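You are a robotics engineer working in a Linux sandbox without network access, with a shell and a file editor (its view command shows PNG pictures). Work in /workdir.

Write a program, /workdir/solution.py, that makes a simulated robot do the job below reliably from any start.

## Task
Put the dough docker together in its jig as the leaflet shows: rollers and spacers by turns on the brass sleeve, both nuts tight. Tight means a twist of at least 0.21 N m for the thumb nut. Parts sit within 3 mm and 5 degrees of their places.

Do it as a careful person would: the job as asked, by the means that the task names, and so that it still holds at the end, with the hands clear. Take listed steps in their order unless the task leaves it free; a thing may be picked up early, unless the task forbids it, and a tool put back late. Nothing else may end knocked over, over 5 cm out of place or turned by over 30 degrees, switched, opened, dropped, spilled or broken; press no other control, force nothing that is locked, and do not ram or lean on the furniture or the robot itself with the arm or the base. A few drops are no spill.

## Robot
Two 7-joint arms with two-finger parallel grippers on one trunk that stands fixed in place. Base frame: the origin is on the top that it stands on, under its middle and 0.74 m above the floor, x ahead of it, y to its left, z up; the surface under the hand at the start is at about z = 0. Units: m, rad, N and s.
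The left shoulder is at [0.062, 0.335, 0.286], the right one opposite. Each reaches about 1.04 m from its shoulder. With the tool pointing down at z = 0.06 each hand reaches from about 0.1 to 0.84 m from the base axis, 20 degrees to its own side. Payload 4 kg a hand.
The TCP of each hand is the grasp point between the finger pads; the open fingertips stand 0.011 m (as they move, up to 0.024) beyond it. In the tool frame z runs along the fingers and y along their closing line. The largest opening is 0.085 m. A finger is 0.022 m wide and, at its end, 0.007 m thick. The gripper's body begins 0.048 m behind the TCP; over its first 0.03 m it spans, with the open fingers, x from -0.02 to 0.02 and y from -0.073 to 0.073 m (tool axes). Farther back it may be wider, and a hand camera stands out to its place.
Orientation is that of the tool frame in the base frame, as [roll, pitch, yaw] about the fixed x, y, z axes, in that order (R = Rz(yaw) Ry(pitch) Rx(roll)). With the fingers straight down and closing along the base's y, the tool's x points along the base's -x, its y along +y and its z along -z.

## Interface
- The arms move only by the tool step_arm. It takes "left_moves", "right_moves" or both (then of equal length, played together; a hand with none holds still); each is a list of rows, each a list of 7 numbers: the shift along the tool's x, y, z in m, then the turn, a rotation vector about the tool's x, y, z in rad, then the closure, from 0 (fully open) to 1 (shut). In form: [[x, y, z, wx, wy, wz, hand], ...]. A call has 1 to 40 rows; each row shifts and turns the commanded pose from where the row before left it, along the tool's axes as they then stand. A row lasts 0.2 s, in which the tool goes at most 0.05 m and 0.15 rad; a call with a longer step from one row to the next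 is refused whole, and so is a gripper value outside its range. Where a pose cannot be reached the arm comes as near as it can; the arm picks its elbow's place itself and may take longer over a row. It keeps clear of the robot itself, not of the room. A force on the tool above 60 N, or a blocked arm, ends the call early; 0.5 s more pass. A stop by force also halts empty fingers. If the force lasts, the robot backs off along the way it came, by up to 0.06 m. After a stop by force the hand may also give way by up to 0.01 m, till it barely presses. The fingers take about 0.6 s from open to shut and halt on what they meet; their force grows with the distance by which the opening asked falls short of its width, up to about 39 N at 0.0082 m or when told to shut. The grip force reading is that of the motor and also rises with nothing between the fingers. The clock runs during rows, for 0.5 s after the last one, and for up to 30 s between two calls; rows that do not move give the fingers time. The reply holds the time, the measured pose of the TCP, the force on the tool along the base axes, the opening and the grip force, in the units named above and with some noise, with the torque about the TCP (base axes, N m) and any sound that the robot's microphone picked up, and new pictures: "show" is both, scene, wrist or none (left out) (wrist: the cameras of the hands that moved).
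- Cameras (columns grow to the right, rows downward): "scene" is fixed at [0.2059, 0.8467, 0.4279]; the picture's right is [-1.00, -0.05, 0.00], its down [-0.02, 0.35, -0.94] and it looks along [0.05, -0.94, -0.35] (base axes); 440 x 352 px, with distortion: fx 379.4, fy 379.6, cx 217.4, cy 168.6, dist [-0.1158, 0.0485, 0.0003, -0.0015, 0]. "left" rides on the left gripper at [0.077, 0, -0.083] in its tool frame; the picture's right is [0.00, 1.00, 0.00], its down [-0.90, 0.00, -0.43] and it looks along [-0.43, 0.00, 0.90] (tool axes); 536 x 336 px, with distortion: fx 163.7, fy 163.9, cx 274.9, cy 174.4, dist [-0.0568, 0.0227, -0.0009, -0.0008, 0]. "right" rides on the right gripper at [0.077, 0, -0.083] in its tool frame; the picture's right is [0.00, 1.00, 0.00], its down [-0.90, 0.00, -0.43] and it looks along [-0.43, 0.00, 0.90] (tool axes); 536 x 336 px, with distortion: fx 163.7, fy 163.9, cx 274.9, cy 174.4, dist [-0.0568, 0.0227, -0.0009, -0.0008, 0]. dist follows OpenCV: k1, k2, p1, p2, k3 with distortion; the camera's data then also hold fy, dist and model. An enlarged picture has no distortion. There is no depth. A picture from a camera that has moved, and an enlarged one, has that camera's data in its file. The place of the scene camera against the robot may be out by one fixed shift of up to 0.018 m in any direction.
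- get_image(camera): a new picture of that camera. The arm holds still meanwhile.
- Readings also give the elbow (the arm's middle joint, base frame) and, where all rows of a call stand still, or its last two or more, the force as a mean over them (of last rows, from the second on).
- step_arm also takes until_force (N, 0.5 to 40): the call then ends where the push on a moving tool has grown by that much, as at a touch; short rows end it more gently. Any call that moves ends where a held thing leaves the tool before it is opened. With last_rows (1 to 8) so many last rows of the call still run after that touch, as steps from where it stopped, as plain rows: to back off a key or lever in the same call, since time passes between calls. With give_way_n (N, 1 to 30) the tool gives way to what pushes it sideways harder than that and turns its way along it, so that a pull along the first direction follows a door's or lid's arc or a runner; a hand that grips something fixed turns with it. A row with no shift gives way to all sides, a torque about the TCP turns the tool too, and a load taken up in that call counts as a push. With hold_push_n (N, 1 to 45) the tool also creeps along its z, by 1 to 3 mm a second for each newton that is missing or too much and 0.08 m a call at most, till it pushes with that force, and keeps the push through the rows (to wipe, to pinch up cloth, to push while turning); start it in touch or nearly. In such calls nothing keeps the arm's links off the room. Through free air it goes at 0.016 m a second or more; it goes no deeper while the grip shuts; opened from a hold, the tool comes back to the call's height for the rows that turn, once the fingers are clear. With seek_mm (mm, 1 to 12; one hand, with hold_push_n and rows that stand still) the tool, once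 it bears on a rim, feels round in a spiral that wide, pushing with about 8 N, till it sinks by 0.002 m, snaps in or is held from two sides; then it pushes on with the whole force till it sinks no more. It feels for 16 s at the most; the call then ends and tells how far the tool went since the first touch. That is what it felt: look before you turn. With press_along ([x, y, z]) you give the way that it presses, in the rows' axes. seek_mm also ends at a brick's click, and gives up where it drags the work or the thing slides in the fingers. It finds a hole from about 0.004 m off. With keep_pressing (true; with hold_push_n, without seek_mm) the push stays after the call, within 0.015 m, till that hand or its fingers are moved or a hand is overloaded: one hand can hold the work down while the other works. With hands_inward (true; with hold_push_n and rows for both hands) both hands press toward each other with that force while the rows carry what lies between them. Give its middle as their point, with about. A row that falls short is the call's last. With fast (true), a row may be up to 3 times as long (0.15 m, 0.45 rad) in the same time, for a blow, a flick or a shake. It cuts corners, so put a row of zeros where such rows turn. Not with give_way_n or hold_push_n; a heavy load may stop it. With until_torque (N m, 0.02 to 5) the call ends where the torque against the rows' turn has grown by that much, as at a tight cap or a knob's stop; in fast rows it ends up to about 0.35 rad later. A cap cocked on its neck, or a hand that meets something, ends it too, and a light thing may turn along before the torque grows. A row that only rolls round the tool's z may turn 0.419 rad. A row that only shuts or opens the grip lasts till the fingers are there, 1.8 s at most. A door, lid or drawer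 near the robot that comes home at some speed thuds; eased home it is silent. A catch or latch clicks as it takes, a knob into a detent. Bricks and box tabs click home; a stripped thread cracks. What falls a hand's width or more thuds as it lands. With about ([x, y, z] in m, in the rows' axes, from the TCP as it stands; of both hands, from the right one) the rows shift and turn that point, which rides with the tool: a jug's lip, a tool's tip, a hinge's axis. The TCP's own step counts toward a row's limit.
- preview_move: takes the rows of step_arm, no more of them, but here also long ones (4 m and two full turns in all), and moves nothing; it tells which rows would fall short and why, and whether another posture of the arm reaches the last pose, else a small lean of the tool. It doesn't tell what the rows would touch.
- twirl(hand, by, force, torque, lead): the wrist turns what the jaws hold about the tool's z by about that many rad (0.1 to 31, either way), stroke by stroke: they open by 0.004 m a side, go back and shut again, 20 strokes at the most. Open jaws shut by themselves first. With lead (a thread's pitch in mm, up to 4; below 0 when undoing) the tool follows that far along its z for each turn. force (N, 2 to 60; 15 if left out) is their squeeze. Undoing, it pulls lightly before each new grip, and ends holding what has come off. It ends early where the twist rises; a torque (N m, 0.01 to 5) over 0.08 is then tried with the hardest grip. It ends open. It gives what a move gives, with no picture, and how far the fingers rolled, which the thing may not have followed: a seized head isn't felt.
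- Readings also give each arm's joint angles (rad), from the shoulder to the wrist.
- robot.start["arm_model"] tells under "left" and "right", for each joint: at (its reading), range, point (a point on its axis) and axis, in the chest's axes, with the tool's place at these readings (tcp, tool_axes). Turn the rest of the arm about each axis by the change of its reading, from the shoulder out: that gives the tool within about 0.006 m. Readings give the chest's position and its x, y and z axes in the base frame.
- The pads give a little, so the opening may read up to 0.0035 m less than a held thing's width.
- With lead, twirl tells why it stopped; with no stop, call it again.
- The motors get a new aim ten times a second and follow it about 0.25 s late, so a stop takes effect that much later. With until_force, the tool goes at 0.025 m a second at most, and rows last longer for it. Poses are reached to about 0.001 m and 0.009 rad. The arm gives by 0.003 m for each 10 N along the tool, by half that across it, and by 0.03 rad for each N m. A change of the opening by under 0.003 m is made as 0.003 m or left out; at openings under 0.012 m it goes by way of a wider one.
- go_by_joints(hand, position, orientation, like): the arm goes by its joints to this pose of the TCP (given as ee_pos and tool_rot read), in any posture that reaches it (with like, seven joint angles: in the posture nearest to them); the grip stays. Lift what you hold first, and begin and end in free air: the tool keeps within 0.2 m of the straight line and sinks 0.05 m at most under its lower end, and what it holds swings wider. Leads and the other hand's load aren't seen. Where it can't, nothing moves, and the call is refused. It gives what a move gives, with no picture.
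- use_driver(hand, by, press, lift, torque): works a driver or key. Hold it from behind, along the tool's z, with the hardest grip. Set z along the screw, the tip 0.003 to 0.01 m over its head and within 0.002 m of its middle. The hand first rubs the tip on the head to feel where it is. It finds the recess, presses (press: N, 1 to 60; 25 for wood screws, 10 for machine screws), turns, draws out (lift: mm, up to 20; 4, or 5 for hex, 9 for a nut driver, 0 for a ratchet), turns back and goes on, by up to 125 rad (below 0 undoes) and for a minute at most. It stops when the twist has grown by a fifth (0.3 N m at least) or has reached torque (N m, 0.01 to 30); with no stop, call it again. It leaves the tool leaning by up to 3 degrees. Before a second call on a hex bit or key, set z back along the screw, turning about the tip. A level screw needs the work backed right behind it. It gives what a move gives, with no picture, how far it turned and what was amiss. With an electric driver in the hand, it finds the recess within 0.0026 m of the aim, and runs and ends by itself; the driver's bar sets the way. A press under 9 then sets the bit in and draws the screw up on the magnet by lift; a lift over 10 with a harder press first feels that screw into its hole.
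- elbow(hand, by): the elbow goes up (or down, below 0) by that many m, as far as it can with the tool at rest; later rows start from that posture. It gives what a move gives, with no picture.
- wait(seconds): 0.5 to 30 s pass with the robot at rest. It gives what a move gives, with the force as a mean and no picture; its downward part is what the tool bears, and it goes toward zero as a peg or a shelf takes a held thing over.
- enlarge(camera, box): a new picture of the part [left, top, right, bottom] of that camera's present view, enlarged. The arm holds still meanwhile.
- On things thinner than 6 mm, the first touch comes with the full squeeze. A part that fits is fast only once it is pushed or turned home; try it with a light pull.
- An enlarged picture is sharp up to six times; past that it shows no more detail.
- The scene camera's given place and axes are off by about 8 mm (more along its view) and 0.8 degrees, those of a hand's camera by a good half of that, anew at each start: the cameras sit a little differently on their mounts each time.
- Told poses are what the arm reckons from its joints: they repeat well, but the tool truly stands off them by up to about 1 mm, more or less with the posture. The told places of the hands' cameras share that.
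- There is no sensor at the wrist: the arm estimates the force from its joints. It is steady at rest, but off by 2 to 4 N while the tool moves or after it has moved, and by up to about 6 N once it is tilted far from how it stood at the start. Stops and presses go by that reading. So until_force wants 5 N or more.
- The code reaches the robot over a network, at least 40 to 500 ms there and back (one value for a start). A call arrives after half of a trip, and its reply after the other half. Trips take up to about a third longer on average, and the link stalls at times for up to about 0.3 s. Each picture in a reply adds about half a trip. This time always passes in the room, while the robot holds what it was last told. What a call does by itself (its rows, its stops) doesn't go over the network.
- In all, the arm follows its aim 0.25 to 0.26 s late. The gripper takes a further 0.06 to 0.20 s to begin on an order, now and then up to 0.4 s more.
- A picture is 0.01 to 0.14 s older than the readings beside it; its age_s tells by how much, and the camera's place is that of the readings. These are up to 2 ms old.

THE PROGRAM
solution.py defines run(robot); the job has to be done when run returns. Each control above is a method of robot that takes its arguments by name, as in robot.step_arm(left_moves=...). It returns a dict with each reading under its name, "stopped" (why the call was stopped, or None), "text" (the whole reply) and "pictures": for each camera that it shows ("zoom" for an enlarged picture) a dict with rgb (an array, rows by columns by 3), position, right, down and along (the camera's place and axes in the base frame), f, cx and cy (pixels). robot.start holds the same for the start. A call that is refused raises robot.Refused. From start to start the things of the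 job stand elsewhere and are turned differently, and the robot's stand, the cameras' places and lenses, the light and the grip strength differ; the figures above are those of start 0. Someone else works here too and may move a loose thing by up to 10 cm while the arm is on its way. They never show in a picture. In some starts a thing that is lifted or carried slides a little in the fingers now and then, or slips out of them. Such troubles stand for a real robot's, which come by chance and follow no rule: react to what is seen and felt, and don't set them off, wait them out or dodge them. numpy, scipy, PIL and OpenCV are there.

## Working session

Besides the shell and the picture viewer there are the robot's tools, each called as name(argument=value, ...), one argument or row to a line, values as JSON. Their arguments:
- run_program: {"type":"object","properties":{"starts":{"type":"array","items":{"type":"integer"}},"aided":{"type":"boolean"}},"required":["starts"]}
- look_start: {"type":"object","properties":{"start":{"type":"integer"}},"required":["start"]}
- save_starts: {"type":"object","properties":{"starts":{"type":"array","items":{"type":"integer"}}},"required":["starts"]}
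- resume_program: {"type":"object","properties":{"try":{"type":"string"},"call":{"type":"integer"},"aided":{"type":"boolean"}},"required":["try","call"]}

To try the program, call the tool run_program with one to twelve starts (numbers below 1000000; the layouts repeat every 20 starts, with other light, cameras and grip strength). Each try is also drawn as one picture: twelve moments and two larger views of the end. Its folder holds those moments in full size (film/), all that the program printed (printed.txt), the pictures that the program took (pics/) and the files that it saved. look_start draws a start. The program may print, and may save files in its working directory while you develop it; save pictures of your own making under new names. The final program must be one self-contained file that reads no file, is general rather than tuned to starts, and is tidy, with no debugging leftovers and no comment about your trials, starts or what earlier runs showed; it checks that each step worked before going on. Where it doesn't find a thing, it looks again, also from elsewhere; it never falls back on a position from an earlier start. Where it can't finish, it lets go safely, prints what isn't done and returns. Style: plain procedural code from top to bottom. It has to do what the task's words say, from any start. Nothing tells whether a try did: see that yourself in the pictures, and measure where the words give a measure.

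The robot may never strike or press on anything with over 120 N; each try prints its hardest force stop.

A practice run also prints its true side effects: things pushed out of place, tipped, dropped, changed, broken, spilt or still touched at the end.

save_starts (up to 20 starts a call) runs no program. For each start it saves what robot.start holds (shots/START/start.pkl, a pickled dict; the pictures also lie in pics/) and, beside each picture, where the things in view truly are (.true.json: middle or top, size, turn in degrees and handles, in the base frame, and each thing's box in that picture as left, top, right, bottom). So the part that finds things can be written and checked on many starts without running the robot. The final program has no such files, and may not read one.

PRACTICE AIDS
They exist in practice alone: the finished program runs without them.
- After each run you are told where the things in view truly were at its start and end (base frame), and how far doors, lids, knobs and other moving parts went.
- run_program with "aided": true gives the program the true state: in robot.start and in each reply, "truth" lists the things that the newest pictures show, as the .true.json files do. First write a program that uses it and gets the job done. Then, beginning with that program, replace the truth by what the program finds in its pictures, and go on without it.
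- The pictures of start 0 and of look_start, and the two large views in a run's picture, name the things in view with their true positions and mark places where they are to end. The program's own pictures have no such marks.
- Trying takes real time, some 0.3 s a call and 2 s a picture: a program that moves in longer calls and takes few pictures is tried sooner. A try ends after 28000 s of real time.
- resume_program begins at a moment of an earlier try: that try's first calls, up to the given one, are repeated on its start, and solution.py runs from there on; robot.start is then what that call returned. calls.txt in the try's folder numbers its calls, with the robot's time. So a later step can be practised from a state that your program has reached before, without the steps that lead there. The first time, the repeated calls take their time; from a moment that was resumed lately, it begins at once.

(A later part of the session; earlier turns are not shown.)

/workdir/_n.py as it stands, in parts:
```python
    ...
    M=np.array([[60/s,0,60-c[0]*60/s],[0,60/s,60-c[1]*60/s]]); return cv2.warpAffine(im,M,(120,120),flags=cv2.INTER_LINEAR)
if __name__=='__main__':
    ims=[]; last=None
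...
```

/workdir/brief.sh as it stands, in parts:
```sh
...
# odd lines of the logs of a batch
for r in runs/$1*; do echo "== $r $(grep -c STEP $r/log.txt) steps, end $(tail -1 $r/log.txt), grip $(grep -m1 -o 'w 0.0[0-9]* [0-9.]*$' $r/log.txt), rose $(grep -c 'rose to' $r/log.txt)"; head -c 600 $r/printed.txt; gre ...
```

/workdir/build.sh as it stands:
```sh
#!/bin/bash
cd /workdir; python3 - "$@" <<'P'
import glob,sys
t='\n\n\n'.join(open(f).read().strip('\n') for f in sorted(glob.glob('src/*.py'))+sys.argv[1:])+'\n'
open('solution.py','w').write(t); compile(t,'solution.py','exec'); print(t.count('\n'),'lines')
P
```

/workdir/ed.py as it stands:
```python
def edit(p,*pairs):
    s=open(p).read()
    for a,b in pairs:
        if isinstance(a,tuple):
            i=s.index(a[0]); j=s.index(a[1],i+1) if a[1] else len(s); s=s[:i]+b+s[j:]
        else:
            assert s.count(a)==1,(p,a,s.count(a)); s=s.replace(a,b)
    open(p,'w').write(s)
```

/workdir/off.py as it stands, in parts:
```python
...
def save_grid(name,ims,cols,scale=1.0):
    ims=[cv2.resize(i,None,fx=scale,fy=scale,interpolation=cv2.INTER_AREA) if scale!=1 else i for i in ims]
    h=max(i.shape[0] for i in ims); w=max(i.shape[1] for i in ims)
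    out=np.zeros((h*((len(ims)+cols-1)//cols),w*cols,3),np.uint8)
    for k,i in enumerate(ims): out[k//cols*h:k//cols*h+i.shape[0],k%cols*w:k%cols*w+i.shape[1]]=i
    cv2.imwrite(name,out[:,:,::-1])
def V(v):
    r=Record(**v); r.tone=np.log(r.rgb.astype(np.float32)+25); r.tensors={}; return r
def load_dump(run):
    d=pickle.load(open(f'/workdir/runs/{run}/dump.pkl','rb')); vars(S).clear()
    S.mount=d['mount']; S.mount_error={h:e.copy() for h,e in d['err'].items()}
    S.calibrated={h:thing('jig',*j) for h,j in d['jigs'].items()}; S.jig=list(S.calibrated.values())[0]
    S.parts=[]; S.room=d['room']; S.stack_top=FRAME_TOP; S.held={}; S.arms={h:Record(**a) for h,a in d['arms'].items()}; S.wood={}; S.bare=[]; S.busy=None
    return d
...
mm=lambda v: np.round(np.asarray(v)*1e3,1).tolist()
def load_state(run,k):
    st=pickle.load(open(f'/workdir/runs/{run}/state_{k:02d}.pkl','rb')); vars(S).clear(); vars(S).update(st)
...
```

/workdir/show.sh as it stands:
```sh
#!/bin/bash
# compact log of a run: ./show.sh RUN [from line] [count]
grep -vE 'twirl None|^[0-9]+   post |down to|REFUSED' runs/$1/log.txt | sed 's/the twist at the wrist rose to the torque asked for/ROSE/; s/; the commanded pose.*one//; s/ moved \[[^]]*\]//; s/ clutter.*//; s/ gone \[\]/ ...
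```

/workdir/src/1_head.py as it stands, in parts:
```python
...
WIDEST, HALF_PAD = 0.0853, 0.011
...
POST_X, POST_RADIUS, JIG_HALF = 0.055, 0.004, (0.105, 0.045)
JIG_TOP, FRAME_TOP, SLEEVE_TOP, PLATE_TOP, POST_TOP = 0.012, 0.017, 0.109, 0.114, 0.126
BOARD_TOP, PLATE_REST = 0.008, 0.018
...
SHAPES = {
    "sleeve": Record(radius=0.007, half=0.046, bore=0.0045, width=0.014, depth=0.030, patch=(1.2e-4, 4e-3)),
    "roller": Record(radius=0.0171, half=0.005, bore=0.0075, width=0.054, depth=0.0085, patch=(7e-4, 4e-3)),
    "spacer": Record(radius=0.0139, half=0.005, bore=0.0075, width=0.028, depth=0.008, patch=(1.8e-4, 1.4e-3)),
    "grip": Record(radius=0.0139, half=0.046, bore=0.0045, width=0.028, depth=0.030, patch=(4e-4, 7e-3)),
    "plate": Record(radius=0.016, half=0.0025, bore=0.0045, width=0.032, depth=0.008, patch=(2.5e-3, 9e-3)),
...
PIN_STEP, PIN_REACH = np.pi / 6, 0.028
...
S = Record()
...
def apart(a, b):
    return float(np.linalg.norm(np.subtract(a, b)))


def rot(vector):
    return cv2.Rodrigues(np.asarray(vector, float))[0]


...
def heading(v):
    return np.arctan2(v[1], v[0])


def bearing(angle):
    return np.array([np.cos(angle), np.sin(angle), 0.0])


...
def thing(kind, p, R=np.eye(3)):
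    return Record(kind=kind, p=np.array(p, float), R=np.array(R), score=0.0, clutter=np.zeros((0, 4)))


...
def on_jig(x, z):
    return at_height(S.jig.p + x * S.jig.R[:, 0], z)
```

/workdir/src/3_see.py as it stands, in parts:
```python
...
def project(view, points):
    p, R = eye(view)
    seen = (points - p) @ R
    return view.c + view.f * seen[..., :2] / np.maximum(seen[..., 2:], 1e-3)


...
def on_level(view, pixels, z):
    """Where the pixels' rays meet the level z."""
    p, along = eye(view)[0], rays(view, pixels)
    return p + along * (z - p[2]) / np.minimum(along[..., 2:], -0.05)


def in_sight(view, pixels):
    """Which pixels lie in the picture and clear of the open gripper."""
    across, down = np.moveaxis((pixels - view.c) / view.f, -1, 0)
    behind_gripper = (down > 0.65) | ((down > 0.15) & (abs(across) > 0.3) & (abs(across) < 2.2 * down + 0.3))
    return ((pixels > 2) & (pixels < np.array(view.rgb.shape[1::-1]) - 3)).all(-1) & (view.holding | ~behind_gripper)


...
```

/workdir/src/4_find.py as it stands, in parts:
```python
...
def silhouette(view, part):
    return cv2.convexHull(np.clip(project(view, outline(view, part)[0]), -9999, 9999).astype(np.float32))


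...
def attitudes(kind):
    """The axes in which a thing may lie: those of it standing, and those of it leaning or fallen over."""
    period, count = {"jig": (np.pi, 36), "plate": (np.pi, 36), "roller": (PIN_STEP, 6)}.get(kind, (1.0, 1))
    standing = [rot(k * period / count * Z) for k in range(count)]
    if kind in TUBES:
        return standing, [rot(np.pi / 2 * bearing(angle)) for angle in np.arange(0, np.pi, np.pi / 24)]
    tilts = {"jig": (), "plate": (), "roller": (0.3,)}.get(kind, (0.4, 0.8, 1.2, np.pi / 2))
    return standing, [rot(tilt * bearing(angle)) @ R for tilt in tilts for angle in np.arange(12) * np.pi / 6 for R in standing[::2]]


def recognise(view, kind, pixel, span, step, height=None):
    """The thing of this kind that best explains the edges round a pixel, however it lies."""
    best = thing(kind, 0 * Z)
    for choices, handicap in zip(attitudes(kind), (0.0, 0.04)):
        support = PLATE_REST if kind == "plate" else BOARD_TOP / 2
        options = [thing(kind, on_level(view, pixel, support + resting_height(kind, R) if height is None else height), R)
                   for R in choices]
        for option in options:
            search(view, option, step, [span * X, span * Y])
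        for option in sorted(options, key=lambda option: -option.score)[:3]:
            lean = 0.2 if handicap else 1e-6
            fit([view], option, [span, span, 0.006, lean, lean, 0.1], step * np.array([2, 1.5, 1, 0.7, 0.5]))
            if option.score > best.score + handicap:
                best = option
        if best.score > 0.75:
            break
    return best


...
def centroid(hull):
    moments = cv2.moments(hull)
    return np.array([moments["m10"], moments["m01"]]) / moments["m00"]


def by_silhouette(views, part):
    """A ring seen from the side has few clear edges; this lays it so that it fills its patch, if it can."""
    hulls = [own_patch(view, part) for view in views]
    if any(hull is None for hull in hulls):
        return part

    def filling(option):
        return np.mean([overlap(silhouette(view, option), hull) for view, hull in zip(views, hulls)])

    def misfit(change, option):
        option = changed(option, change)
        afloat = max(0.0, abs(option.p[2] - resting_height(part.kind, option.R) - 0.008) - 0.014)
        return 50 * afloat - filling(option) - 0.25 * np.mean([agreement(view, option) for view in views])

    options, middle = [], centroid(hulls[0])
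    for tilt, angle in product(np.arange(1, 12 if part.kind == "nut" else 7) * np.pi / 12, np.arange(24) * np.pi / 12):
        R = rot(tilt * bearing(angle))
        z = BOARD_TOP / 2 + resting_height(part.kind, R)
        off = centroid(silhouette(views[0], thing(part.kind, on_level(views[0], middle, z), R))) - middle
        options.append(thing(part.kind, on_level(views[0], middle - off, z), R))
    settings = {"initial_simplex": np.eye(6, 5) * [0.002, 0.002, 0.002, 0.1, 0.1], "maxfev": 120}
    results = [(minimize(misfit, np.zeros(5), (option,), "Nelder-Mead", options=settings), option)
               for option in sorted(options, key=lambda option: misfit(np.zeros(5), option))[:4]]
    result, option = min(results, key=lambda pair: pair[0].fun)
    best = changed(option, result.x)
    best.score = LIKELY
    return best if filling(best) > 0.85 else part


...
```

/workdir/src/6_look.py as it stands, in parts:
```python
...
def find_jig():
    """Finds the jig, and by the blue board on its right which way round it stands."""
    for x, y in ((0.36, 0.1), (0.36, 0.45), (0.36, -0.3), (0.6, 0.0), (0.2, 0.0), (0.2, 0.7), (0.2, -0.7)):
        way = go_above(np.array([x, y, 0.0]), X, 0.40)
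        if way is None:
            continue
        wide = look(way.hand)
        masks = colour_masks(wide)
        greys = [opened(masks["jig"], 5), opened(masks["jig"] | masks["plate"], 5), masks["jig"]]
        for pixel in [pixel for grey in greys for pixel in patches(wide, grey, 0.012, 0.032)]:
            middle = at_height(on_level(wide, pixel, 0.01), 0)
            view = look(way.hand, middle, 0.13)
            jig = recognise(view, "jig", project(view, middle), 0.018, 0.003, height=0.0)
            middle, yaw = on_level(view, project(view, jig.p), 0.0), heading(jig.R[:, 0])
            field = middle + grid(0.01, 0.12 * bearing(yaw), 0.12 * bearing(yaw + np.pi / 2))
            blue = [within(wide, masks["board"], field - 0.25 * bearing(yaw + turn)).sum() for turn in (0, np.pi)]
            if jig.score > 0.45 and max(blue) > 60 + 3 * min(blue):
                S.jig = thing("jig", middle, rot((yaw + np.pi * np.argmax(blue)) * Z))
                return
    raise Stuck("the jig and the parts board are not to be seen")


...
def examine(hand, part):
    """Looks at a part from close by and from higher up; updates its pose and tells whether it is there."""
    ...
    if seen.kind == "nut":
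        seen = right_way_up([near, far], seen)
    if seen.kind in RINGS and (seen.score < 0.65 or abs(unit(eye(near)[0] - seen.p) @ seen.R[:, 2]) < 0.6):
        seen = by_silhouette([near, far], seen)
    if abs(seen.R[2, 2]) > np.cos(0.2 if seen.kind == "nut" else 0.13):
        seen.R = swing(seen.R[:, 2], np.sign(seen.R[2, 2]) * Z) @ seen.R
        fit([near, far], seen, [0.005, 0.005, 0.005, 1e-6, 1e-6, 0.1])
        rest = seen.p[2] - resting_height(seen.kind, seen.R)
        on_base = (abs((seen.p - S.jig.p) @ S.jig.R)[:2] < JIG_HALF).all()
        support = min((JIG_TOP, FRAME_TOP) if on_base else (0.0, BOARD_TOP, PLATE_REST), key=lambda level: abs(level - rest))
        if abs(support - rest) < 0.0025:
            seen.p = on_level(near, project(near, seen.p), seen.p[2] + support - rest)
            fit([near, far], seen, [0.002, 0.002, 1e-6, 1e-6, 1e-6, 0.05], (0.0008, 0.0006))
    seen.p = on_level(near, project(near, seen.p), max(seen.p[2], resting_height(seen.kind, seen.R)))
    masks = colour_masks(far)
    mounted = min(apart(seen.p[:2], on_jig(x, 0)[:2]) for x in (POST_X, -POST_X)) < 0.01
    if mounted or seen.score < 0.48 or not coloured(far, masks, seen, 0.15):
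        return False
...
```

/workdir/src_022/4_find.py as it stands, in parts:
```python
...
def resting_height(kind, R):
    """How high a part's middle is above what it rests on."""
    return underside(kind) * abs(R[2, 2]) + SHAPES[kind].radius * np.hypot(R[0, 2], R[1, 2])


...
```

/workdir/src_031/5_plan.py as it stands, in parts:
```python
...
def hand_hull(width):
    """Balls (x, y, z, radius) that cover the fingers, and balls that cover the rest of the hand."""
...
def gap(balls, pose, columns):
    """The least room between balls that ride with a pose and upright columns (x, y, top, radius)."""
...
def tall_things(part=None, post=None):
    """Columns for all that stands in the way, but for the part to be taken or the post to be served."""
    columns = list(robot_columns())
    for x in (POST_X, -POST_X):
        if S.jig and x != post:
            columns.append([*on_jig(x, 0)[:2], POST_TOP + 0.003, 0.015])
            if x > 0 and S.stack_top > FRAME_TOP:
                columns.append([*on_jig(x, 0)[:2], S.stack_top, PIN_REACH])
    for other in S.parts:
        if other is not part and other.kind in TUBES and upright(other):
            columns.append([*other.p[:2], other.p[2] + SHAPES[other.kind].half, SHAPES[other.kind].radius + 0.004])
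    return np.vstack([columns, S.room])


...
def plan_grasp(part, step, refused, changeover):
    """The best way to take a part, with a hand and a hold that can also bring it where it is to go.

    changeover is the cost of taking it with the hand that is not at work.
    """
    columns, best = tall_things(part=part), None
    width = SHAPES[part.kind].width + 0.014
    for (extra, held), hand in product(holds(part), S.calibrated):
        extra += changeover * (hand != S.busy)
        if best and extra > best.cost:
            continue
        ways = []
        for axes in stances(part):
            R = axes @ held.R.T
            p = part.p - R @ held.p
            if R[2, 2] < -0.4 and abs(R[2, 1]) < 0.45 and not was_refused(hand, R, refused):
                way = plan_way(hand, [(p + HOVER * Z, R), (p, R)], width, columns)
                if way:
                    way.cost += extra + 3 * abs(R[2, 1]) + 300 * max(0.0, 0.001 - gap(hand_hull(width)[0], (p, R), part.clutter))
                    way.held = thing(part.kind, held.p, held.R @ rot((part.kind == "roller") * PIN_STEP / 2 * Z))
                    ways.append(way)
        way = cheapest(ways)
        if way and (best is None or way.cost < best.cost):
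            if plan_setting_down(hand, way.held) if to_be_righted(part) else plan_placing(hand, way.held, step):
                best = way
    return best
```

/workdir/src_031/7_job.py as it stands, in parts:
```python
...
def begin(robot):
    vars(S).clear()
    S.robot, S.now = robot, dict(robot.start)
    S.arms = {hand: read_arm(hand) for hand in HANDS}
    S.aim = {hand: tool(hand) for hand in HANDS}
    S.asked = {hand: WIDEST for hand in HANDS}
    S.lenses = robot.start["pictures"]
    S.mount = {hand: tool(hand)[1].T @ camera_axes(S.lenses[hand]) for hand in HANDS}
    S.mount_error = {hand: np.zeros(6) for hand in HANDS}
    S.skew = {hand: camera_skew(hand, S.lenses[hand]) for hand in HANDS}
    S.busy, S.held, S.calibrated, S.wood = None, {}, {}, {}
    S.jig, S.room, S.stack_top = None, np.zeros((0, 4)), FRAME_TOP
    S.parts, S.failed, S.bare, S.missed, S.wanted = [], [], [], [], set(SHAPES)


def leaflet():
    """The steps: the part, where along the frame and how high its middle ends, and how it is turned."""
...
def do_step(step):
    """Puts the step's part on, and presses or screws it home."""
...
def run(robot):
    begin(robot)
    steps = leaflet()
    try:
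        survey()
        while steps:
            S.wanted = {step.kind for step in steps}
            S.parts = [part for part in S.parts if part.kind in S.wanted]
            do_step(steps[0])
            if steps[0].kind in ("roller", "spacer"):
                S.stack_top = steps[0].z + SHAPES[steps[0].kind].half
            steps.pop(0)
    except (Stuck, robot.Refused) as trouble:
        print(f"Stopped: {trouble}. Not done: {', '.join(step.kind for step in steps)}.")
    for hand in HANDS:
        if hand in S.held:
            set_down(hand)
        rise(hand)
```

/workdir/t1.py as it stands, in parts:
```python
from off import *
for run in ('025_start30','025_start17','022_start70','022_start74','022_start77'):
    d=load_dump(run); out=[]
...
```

```bash
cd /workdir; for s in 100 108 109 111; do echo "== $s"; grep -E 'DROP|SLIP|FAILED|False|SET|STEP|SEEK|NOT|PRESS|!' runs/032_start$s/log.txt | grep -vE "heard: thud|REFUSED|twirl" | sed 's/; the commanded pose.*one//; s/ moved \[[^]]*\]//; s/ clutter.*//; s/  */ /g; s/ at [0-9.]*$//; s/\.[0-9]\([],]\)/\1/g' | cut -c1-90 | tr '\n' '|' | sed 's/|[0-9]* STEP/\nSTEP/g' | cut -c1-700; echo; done
```

```text
== 100
118 STEP 0 sleeve|165 DROPPED sleeve [55, 41, 252]
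STEP 1 roller|250 DROPPED roller [104, -30, 185]
STEP 2 spacer|349 DROPPED spacer [60, -52, 190]
STEP 3 roller|455 DROPPED roller [110, -68, 187]|464 TAKE FAILED roller
STEP 4 spacer|548 DROPPED spacer [101, -35, 190]|628 SET DOWN|628 TAKE FAILED spacer
STEP 5 roller|699 DROPPED roller [26, -58, 186]
STEP 6 spacer|805 DROPPED spacer [30, 46, 191]
STEP 7 roller|922 DROPPED roller [140, 21, 186]
STEP 8 spacer|1033 DROPPED spacer [80, -32, 191]|

== 108
138 STEP 0 sleeve|196 DROPPED sleeve [30, 5, 250]
STEP 1 roller|310 DROPPED roller [108, -24, 185]
STEP 2 spacer|434 DROPPED spacer [98, -28, 189]
STEP 3 roller|542 DROPPED roller [88, -47, 186]
STEP 4 spacer|677 SET DOWN|677 TAKE FAILED spacer|720 DROPPED spacer [105, -40, 189]
STEP 5 roller|838 DROPPED roller [63, -45, 185]
STEP 6 spacer|956 DROPPED spacer [110, 50, 190]|1050 SET DOWN|1050 TAKE FAILED spacer
STEP 7 roller|1146 DROPPED roller [37, -18, 186]
STEP 8 spacer|1266 DROPPED spacer [66, -47, 191]
STEP 9 roller|1374 DROPPED roller [57, -9, 186]
STEP 10 grip|1480 DROPPED grip [-78, -33, 250]
STEP 11 plate|1601 DROPPED plate [8, -57, 185]|1677 grasp False lean 20 cost 3.05 w 0.0851 0.1|1705 examine right plate False [438, -62, 36] tilt 0 0.26|1705 TAKE FAILED plate|1743 examine right plate False [429, -26, 20] tilt 0 0.47|1743 TAKE FAILED plate|2008 examine right plate False [438, -61, 36] tilt 0 0.29|2008 TAKE FAILED plate|2270 examine right plate False [439, -61, 36] tilt 0 0.28|2270 TAKE FAILED plate|

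== 109
139 STEP 0 sleeve|197 DROPPED sleeve [23, -22, 250]
STEP 1 roller|306 DROPPED roller [-3, -9, 185]|336 TAKE FAILED roller
STEP 2 spacer|437 DROPPED spacer [66, -37, 190]
STEP 3 roller|550 DROPPED roller [106, 15, 186]
STEP 4 spacer|670 DROPPED spacer [65, -21, 190]
STEP 5 roller|785 DROPPED roller [59, -38, 186]
STEP 6 spacer|903 DROPPED spacer [11, 14, 190]
STEP 7 roller|1027 DROPPED roller [86, -57, 186]
STEP 8 spacer|1141 DROPPED spacer [36, 32, 190]
STEP 9 roller|1211 TAKE FAILED roller|1456 TAKE FAILED roller|1721 TAKE FAILED roller|

== 111
109 STEP 0 sleeve|158 DROPPED sleeve [63, 16, 250]|256 ! step_arm None ['the right tool went since the first touch: [0.0007, -0.0017, -0.0796|256 SEEK from [295, 10, 182] to [295, 9, 102]
STEP 1 roller|293 DROPPED roller [-1, 0, 186]|323 TAKE FAILED roller
STEP 2 spacer|395 DROPPED spacer [34, -16, 190]|457 SET DOWN|457 TAKE FAILED spacer|485 grasp False lean 0 cost 0.32 w 0.0852 0.1|488 examine right spacer False [187, 23, 14] tilt 64 0.09|488 TAKE FAILED spacer
STEP 3 roller|568 DROPPED roller [46, -51, 187]|629 grasp False lean 6 cost 2.09 w 0.0848 0.1
STEP 4 spacer|693 DROPPED spacer [88, 17, 192]
STEP 5 roller|780 DROPPED roller [-9, -21, 186]
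STEP 6 spacer|879 DROPPED spacer [38, 7, 190]|953 SET DOWN|953 TAKE FAILED spacer
STEP 7 roller|1022 DROPPED roller [36, -33, 186]|1048 TAKE FAILED roller
STEP 8 spacer|1122 DROPPED spacer [16, -1, 189]|1160 examine right spacer False [313, -44, 14] tilt 25 0.31|1160 TAKE FAILED spacer|1180 examine right spacer False [312, -50, 5] tilt 0 0.29|1180 TAKE FAILED spacer|1303 TAKE FAILED spacer|1473 examine left spacer False [320, -49, 20] tilt 94 0.42|1473 TAKE FAILED spacer|
```

```bash
cd /workdir && ./show.sh 032_start100 1 400 170 | tail -8; ./show.sh 032_start108 1 400 170 | grep -A22 'DROPPED plate'; ls runs/032_start108/o_1[67]* runs/032_start100/o_10* runs/032_start111/o_11*
```

```text
981 STEP 8 spacer at 981.0
995   noted new [('spacer', [22.9, -113.5, 6.9], 0.9)]
1015 examine left spacer True [22.6, -112.6, 5.0] tilt 0 0.91
1025   grasp True lean 10 cost 0.68 w 0.0278 28.7
1033    ! step_arm None ['heard: thud'] [342.4, -28.7, 191.4] 
1033   DROPPED spacer [80.8, -32.6, 191.4]
1050   on post spacer None 0.13
1187 END cpu 126
1601   DROPPED plate [8.7, -57.5, 185.1]
1617   on post plate None 0.25
1633   noted new [('plate', [428.4, -35.4, 17.2], 0.58)]
1646   noted new [('plate', [431.5, -34.1, 11.4], 0.93)]
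1662 examine right plate True [429.3, -26.8, 20.5] tilt 0 0.68
1677   grasp False lean 20 cost 3.05 w 0.0851 0.1
1677   plan plate [429.3, -26.8, 20.5] right refused 1
1695 examine right plate True [432.0, -37.0, 2.5] tilt 0 0.93
1695   plan plate [432.0, -37.0, 2.5] right refused 1
1705 examine right plate False [438.6, -62.3, 36.0] tilt 0 0.26
1705   TAKE FAILED plate
1723   noted new [('plate', [428.6, -34.0, 20.4], 0.56)]
1743 examine right plate False [429.1, -26.7, 20.5] tilt 0 0.47
1743   TAKE FAILED plate
1751   noted new [('plate', [427.4, -33.7, 24.0], 0.61)]
1779   noted new [('nut', [223.4, -451.6, 18.4], 0.6)]
1997   noted new [] gone [('nut', [644.2, -365.0, 17.1])]
2008 examine right plate False [438.7, -61.4, 36.7] tilt 0 0.29
2008   TAKE FAILED plate
2025   noted new [('plate', [427.8, -33.3, 23.8], 0.6)]
2270 examine right plate False [439.0, -61.0, 36.4] tilt 0 0.28
2270   TAKE FAILED plate
2288   noted new [('plate', [427.7, -33.8, 22.6], 0.59)]
runs/032_start100/o_1015.4_ex.jpg
runs/032_start100/o_1049.5_on.jpg
runs/032_start108/o_1617.4_on.jpg
runs/032_start108/o_1632.9_note.jpg
runs/032_start108/o_1646.0_note.jpg
runs/032_start108/o_1662.3_ex.jpg
runs/032_start108/o_1695.3_ex.jpg
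runs/032_start108/o_1705.3_ex.jpg
runs/032_start108/o_1722.7_note.jpg
runs/032_start108/o_1743.0_ex.jpg
runs/032_start108/o_1751.3_note.jpg
runs/032_start108/o_1778.7_note.jpg
runs/032_start111/o_1105.2_ex.jpg
runs/032_start111/o_1137.0_on.jpg
runs/032_start111/o_1146.2_note.jpg
runs/032_start111/o_1159.9_ex.jpg
runs/032_start111/o_1167.3_note.jpg
runs/032_start111/o_1180.1_ex.jpg
runs/032_start111/o_1187.5_note.jpg
```

```bash
cd /workdir && cat > _a.py <<'E'
from off import *
ims=[]
d=load_dump('032_start100'); T=d['tiles']
true=np.array([.465,.006,.01])
for t in T[-20:]:
    v=V(t)
    if in_sight(v,project(v,true)) and len(ims)<2: ims.append(v.rgb)
for f in ('108/o_1646.0_note','108/o_1662.3_ex','108/o_1705.3_ex','111/o_1146.2_note','111/o_1159.9_ex'):
    ims.append(cv2.imread(f'runs/032_start{f}.jpg')[:,:,::-1])
d=load_dump('032_start109'); ims.append(d['tiles'][-1]['rgb'])
ims.append(cv2.imread(sorted(glob.glob('runs/032_start109/o_*note.jpg'))[-1])[:,:,::-1])
save_grid('a.png',ims,3,0.85)
E
python3 _a.py
```

```text
(no output)
```

View /workdir/a.png

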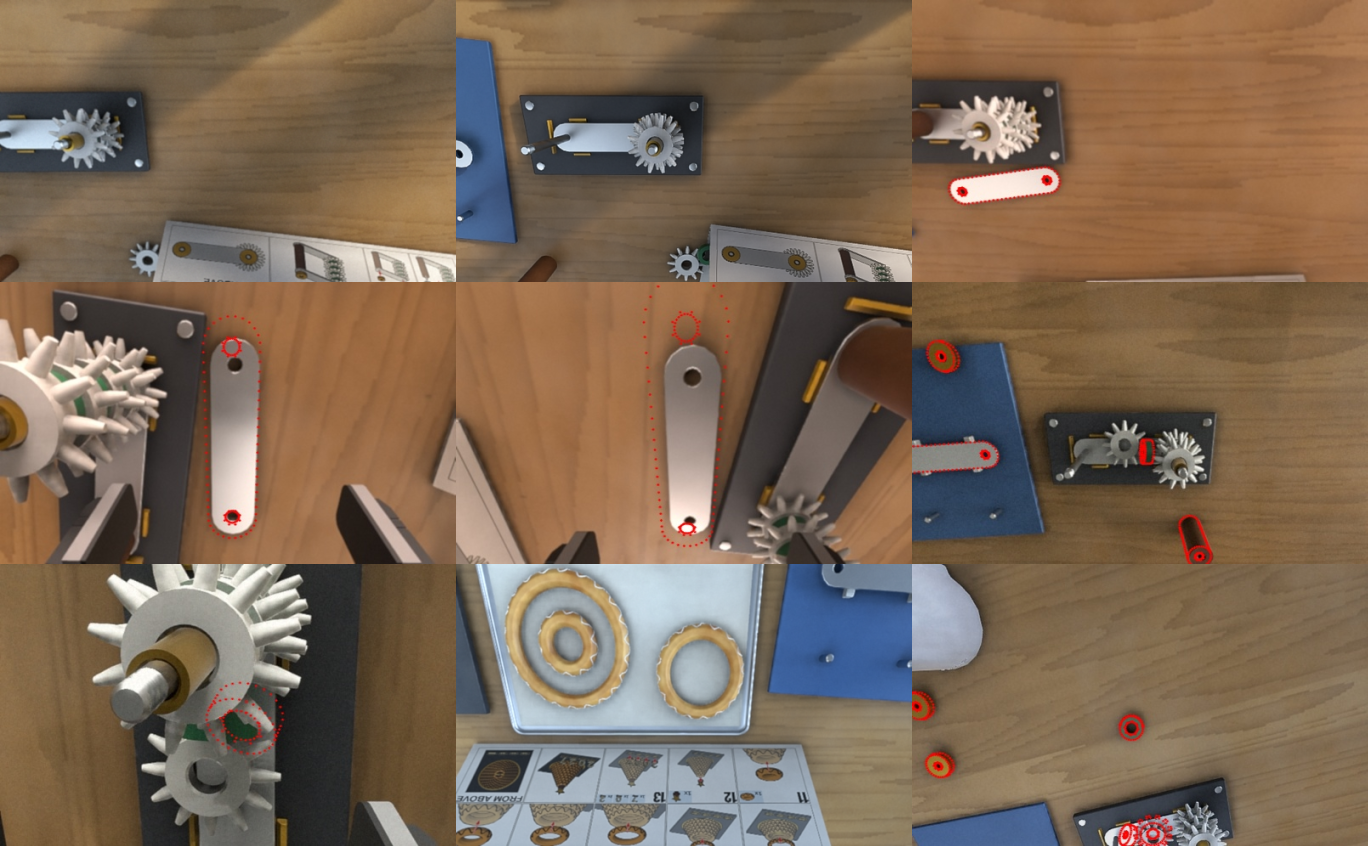

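```bash
cd /workdir && cp -r src src_032 && cat > _e.py <<'E'
from ed import edit
edit('src/4_find.py',
 ('''    tilts = {"jig": (), "plate": (), "roller": (0.3,)}.get(kind, (0.4, 0.8, 1.2, np.pi / 2))''',
  '''    if kind == "plate":
        return standing, standing
    tilts = {"jig": (), "roller": (0.3,)}.get(kind, (0.4, 0.8, 1.2, np.pi / 2))'''),
 ('''def recognise(view, kind, pixel, span, step, height=None):''','''def supports(kind, point):
    """The levels on which a loose part may rest at this point."""
    if (abs((point - S.jig.p) @ S.jig.R)[:2] < JIG_HALF).all():
        return JIG_TOP, FRAME_TOP
    return 0.0, PLATE_REST if kind == "plate" else BOARD_TOP


def laid(view, kind, pixel, R):
    """The things with these axes that would show at a pixel, for what they may rest on."""
    if kind == "jig":
        return [thing(kind, on_level(view, pixel, 0.0), R)]
    levels = supports(kind, on_level(view, pixel, JIG_TOP + resting_height(kind, R)))
    return [thing(kind, on_level(view, pixel, level + resting_height(kind, R)), R)
            for level in (levels if kind == "plate" else [np.mean(levels)])]


def recognise(view, kind, pixel, span, step):'''),
 ('''        support = PLATE_REST if kind == "plate" else BOARD_TOP / 2
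        options = [thing(kind, on_level(view, pixel, support + resting_height(kind, R) if height is None else height), R)
                   for R in choices]
''','''        options = [option for R in choices for option in laid(view, kind, pixel, R)]
'''),
 ('''        R = rot(tilt * bearing(angle))
        z = BOARD_TOP / 2 + resting_height(part.kind, R)
        off = centroid(silhouette(views[0], thing(part.kind, on_level(views[0], middle, z), R))) - middle
        options.append(thing(part.kind, on_level(views[0], middle - off, z), R))
''','''        R = rot(tilt * bearing(angle))
        off = centroid(silhouette(views[0], *laid(views[0], part.kind, middle, R))) - middle
        options += laid(views[0], part.kind, middle - off, R)
'''))
edit('src/6_look.py',
 ('0.018, 0.003, height=0.0)','0.018, 0.003)'),
 ('''        on_base = (abs((seen.p - S.jig.p) @ S.jig.R)[:2] < JIG_HALF).all()
        support = min((JIG_TOP, FRAME_TOP) if on_base else (0.0, BOARD_TOP, PLATE_REST), key=lambda level: abs(level - rest))''',
  '''        support = min(supports(seen.kind, seen.p), key=lambda level: abs(level - rest))'''))
edit('src/5_plan.py',
 ('''    for x in (POST_X, -POST_X):
        if S.jig and x != post:
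            columns.append([*on_jig(x, 0)[:2], POST_TOP + 0.003, 0.015])
            if x > 0 and S.stack_top > FRAME_TOP:
                columns.append([*on_jig(x, 0)[:2], S.stack_top, PIN_REACH])
''','''    columns += [[*on_jig(x, 0)[:2], top, radius] for x, top, radius in S.docker if S.jig and x != post]
'''))
edit('src/7_job.py',
 ('''    S.jig, S.room, S.stack_top = None, np.zeros((0, 4)), FRAME_TOP
''','''    S.jig, S.room = None, np.zeros((0, 4))
    S.docker = [(x, POST_TOP + 0.002, POST_RADIUS + 0.002) for x in (POST_X, -POST_X)]
'''),
 ('''            do_step(steps[0])
            if steps[0].kind in ("roller", "spacer"):
                S.stack_top = steps[0].z + SHAPES[steps[0].kind].half
            steps.pop(0)
''','''            do_step(steps[0])
            done = steps.pop(0)
            shape = SHAPES[done.kind]
            S.docker.append((done.x, done.z + shape.half, PIN_REACH if done.kind == "roller" else shape.radius + 0.002))
'''))
E
python3 _e.py; grep -n stack_top src/*.py dev/*.py | cut -c1-80
cat > _a.py <<'E'
from off import *
load_state('032_start109',9); S.parts=[]
base=[(x, POST_TOP + 0.002, POST_RADIUS + 0.002) for x in (POST_X, -POST_X)]+[(POST_X,.109,.009)]
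steps=leaflet()
for kind,k in (('roller',3),('roller',9),('spacer',8)):
    S.docker=base+[(POST_X,steps[k].z-.005-(.01 if kind=='roller' else 0),PIN_REACH)]
    print(kind,k)
    for y in (0,0.015,0.03,0.05):
        row=''
        for x in np.arange(-0.04,0.11,0.01):
            p=S.jig.p+S.jig.R@[x,y,0]; p[2]=(.022 if y<.02 else .017 if y<.045 else .005)
            r=.028 if kind=='roller' else .014
            if np.hypot(x-.055,y)<r+.022 or np.hypot(x+.055,y)<r+.002: row+=' .'; continue
            w=plan_grasp(thing(kind,p,rot(np.random.rand()*Z)),steps[k],[],0.8); row+=' o' if w else ' X'
        print('  ',y,row)
E
time python3 _a.py
```

```text
roller 3
   0  . . o o o . . . . . . . . . .
   0.015  . . o o o . . . . . . . . . .
   0.03  X o o o o o . . . . . . . . o
   0.05  o o o o o o o o o o o o o o o
roller 9
   0  . . o X o . . . . . . . . . .
   0.015  . . o o o . . . . . . . . . .
   0.03  X o o o o o . . . . . . . . o
   0.05  o o o o o o o o o o o o o o o
spacer 8
   0  . o o o o o . . . . . . . . o
   0.015  o o o o o o o . . . . . . o o
   0.03  o o o o o o o o . . . . o o o
   0.05  o o o o o o o o o o o o o o o
real	0m18.514s
user	0m17.580s
sys	0m0.086s
```

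```bash
cd /workdir && cat > _e.py <<'E'
from ed import edit
edit('src/5_plan.py',
 ('''    width = SHAPES[part.kind].width + 0.014
''','''    width, wide_open = SHAPES[part.kind].width + 0.014, np.vstack(hand_hull(WIDEST))
'''),
 ('''                if way:
                    way.cost += extra + 3''','''                if way and gap(wide_open, way.poses[0], columns) > 0.002:
                    way.cost += extra + 3'''))
E
python3 _e.py; python3 _a.py; cat > _m.py <<'E'
import off
from off import *
def replay(run,filt=lambda e:True):
    d=load_dump(run)
    for e in d['examine']:
        views,kind,prior,p,R=e
        if not filt(e) or len(views)<2: continue
        vs=[V(v) for v in views]; hand=vs[0].hand; S.jig=S.calibrated[hand]; S.aim={hand:vs[0].tool}
        it=iter(vs); off.look=lambda *a,**k: next(it); off.move=lambda *a,**k: True
        part=thing(kind,prior); ok=off.examine(hand,part)
        yield run,kind,ok,part,p,R
if __name__=='__main__':
    for run,kind,ok,part,p,R in replay('032_start108',lambda e:e[1]=='plate'): print(kind,ok,mm(part.p),round(part.R[2,2],2),round(part.score,2),'was',mm(p))
    n=0
    for r in ('032_start100','032_start108','032_start109','032_start111','031_start86','030_start82','022_start70','022_start77'):
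        for run,kind,ok,part,p,R in replay(r):
            n+=1
            if not ok or apart(part.p,p)>0.0012: print(run,kind,ok,mm(part.p),round(part.R[2,2],2),round(part.score,2),'was',mm(p),round(R[2,2],2))
    print(n)
E
python3 _m.py
```

```text
roller 3
   0  . . o o o . . . . . . . . . .
   0.015  . . o o o . . . . . . . . . .
   0.03  X o o o o o . . . . . . . . o
   0.05  o o o o o o o o o o o o o o o
roller 9
   0  . . o o o . . . . . . . . . .
   0.015  . . o o o . . . . . . . . . .
   0.03  X o o o o o . . . . . . . . o
   0.05  o o o o o o o o o o o o o o o
spacer 8
   0  . o o o o o . . . . . . . . o
   0.015  o o o o o o o . . . . . . o o
   0.03  o o o o o o o o . . . . o o o
   0.05  o o o o o o o o o o o o o o o
plate True [399.3, -290.8, 20.5] 1.0 0.9 was [399.3, -290.8, 20.5]
plate True [432.6, -37.1, 2.5] 1.0 0.94 was [429.3, -26.8, 20.5]
plate True [431.8, -37.2, 8.4] 0.96 0.68 was [432.0, -37.0, 2.5]
plate True [431.9, -37.1, 2.5] 1.0 0.93 was [438.6, -62.3, 36.0]
plate True [432.5, -37.3, 2.5] 1.0 0.94 was [429.1, -26.7, 20.5]
plate True [432.2, -36.9, 2.5] 1.0 0.93 was [438.7, -61.4, 36.7]
plate True [432.1, -36.9, 2.5] 1.0 0.92 was [439.0, -61.0, 36.4]
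032_start108 plate True [432.6, -37.1, 2.5] 1.0 0.94 was [429.3, -26.8, 20.5] 1.0
032_start108 plate True [431.8, -37.2, 8.4] 0.96 0.68 was [432.0, -37.0, 2.5] 1.0
032_start108 plate True [431.9, -37.1, 2.5] 1.0 0.93 was [438.6, -62.3, 36.0] 1.0
032_start108 plate True [432.5, -37.3, 2.5] 1.0 0.94 was [429.1, -26.7, 20.5] 1.0
032_start108 plate True [432.2, -36.9, 2.5] 1.0 0.93 was [438.7, -61.4, 36.7] 1.0
032_start108 plate True [432.1, -36.9, 2.5] 1.0 0.92 was [439.0, -61.0, 36.4] 1.0
032_start111 spacer False [184.8, 15.0, 5.0] 1.0 0.0 was [187.1, 23.3, 14.7] 0.43
032_start111 spacer False [308.1, -38.6, 33.9] 1.0 0.0 was [313.9, -44.9, 14.5] 0.91
032_start111 spacer False [308.0, -38.2, 34.7] 1.0 0.0 was [312.0, -50.4, 5.0] 1.0
032_start111 spacer False [310.3, -39.3, 24.2] 1.0 0.0 was [320.9, -49.2, 20.0] -0.07
022_start70 nut True [231.4, -187.1, 14.8] 0.73 0.84 was [231.1, -187.0, 16.2] 0.73
022_start70 nut True [231.6, -187.2, 13.7] 0.74 0.82 was [231.2, -187.2, 15.1] 0.73
022_start77 roller False [225.2, 131.3, 5.0] 1.0 0.0 was [239.5, 108.9, -10.3] 1.0
022_start77 spacer False [106.5, -69.5, 7.0] 1.0 0.0 was [104.5, -49.1, 31.1] 0.32
148
```

```bash
cd /workdir && cat > _n.py <<'E'
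from _m import *
f0=off.fit
def fit(views,part,*a,**k):
    b=part.p.copy(); s=part.score; f0(views,part,*a,**k); print(len(views),mm(b),round(s,2),'->',mm(part.p),round(np.degrees(heading(part.R[:,0]))),round(part.R[2,2],2),round(part.score,2))
off.fit=fit
for r in replay('032_start108',lambda e:e[1]=='plate' and abs(e[3][0]-.432)<.0005): print(mm(r[3].p))
E
python3 _n.py
```

```text
1 [432.3, -41.8, 20.5] 0.4 -> [431.7, -41.2, 17.1] 100 1.0 0.51
1 [429.6, -26.2, 2.5] 0.4 -> [430.6, -26.7, 2.9] 98 1.0 0.43
1 [435.3, -41.8, 20.5] 0.35 -> [434.2, -40.8, 16.8] 97 1.0 0.51
1 [432.3, -41.8, 20.5] 0.4 -> [431.5, -38.8, 11.9] 99 0.97 0.57
1 [429.6, -26.2, 2.5] 0.4 -> [430.4, -26.2, 2.1] 98 1.0 0.41
1 [435.3, -41.8, 20.5] 0.35 -> [434.0, -39.9, 14.5] 97 0.99 0.51
2 [431.3, -37.8, 10.2] 0.6 -> [431.8, -37.2, 8.4] 98 0.96 0.63
[431.8, -37.2, 8.4]
```

```bash
cd /workdir && ./build.sh dev/log.py && cp -r src src_033
```

```text
1729 lines
```

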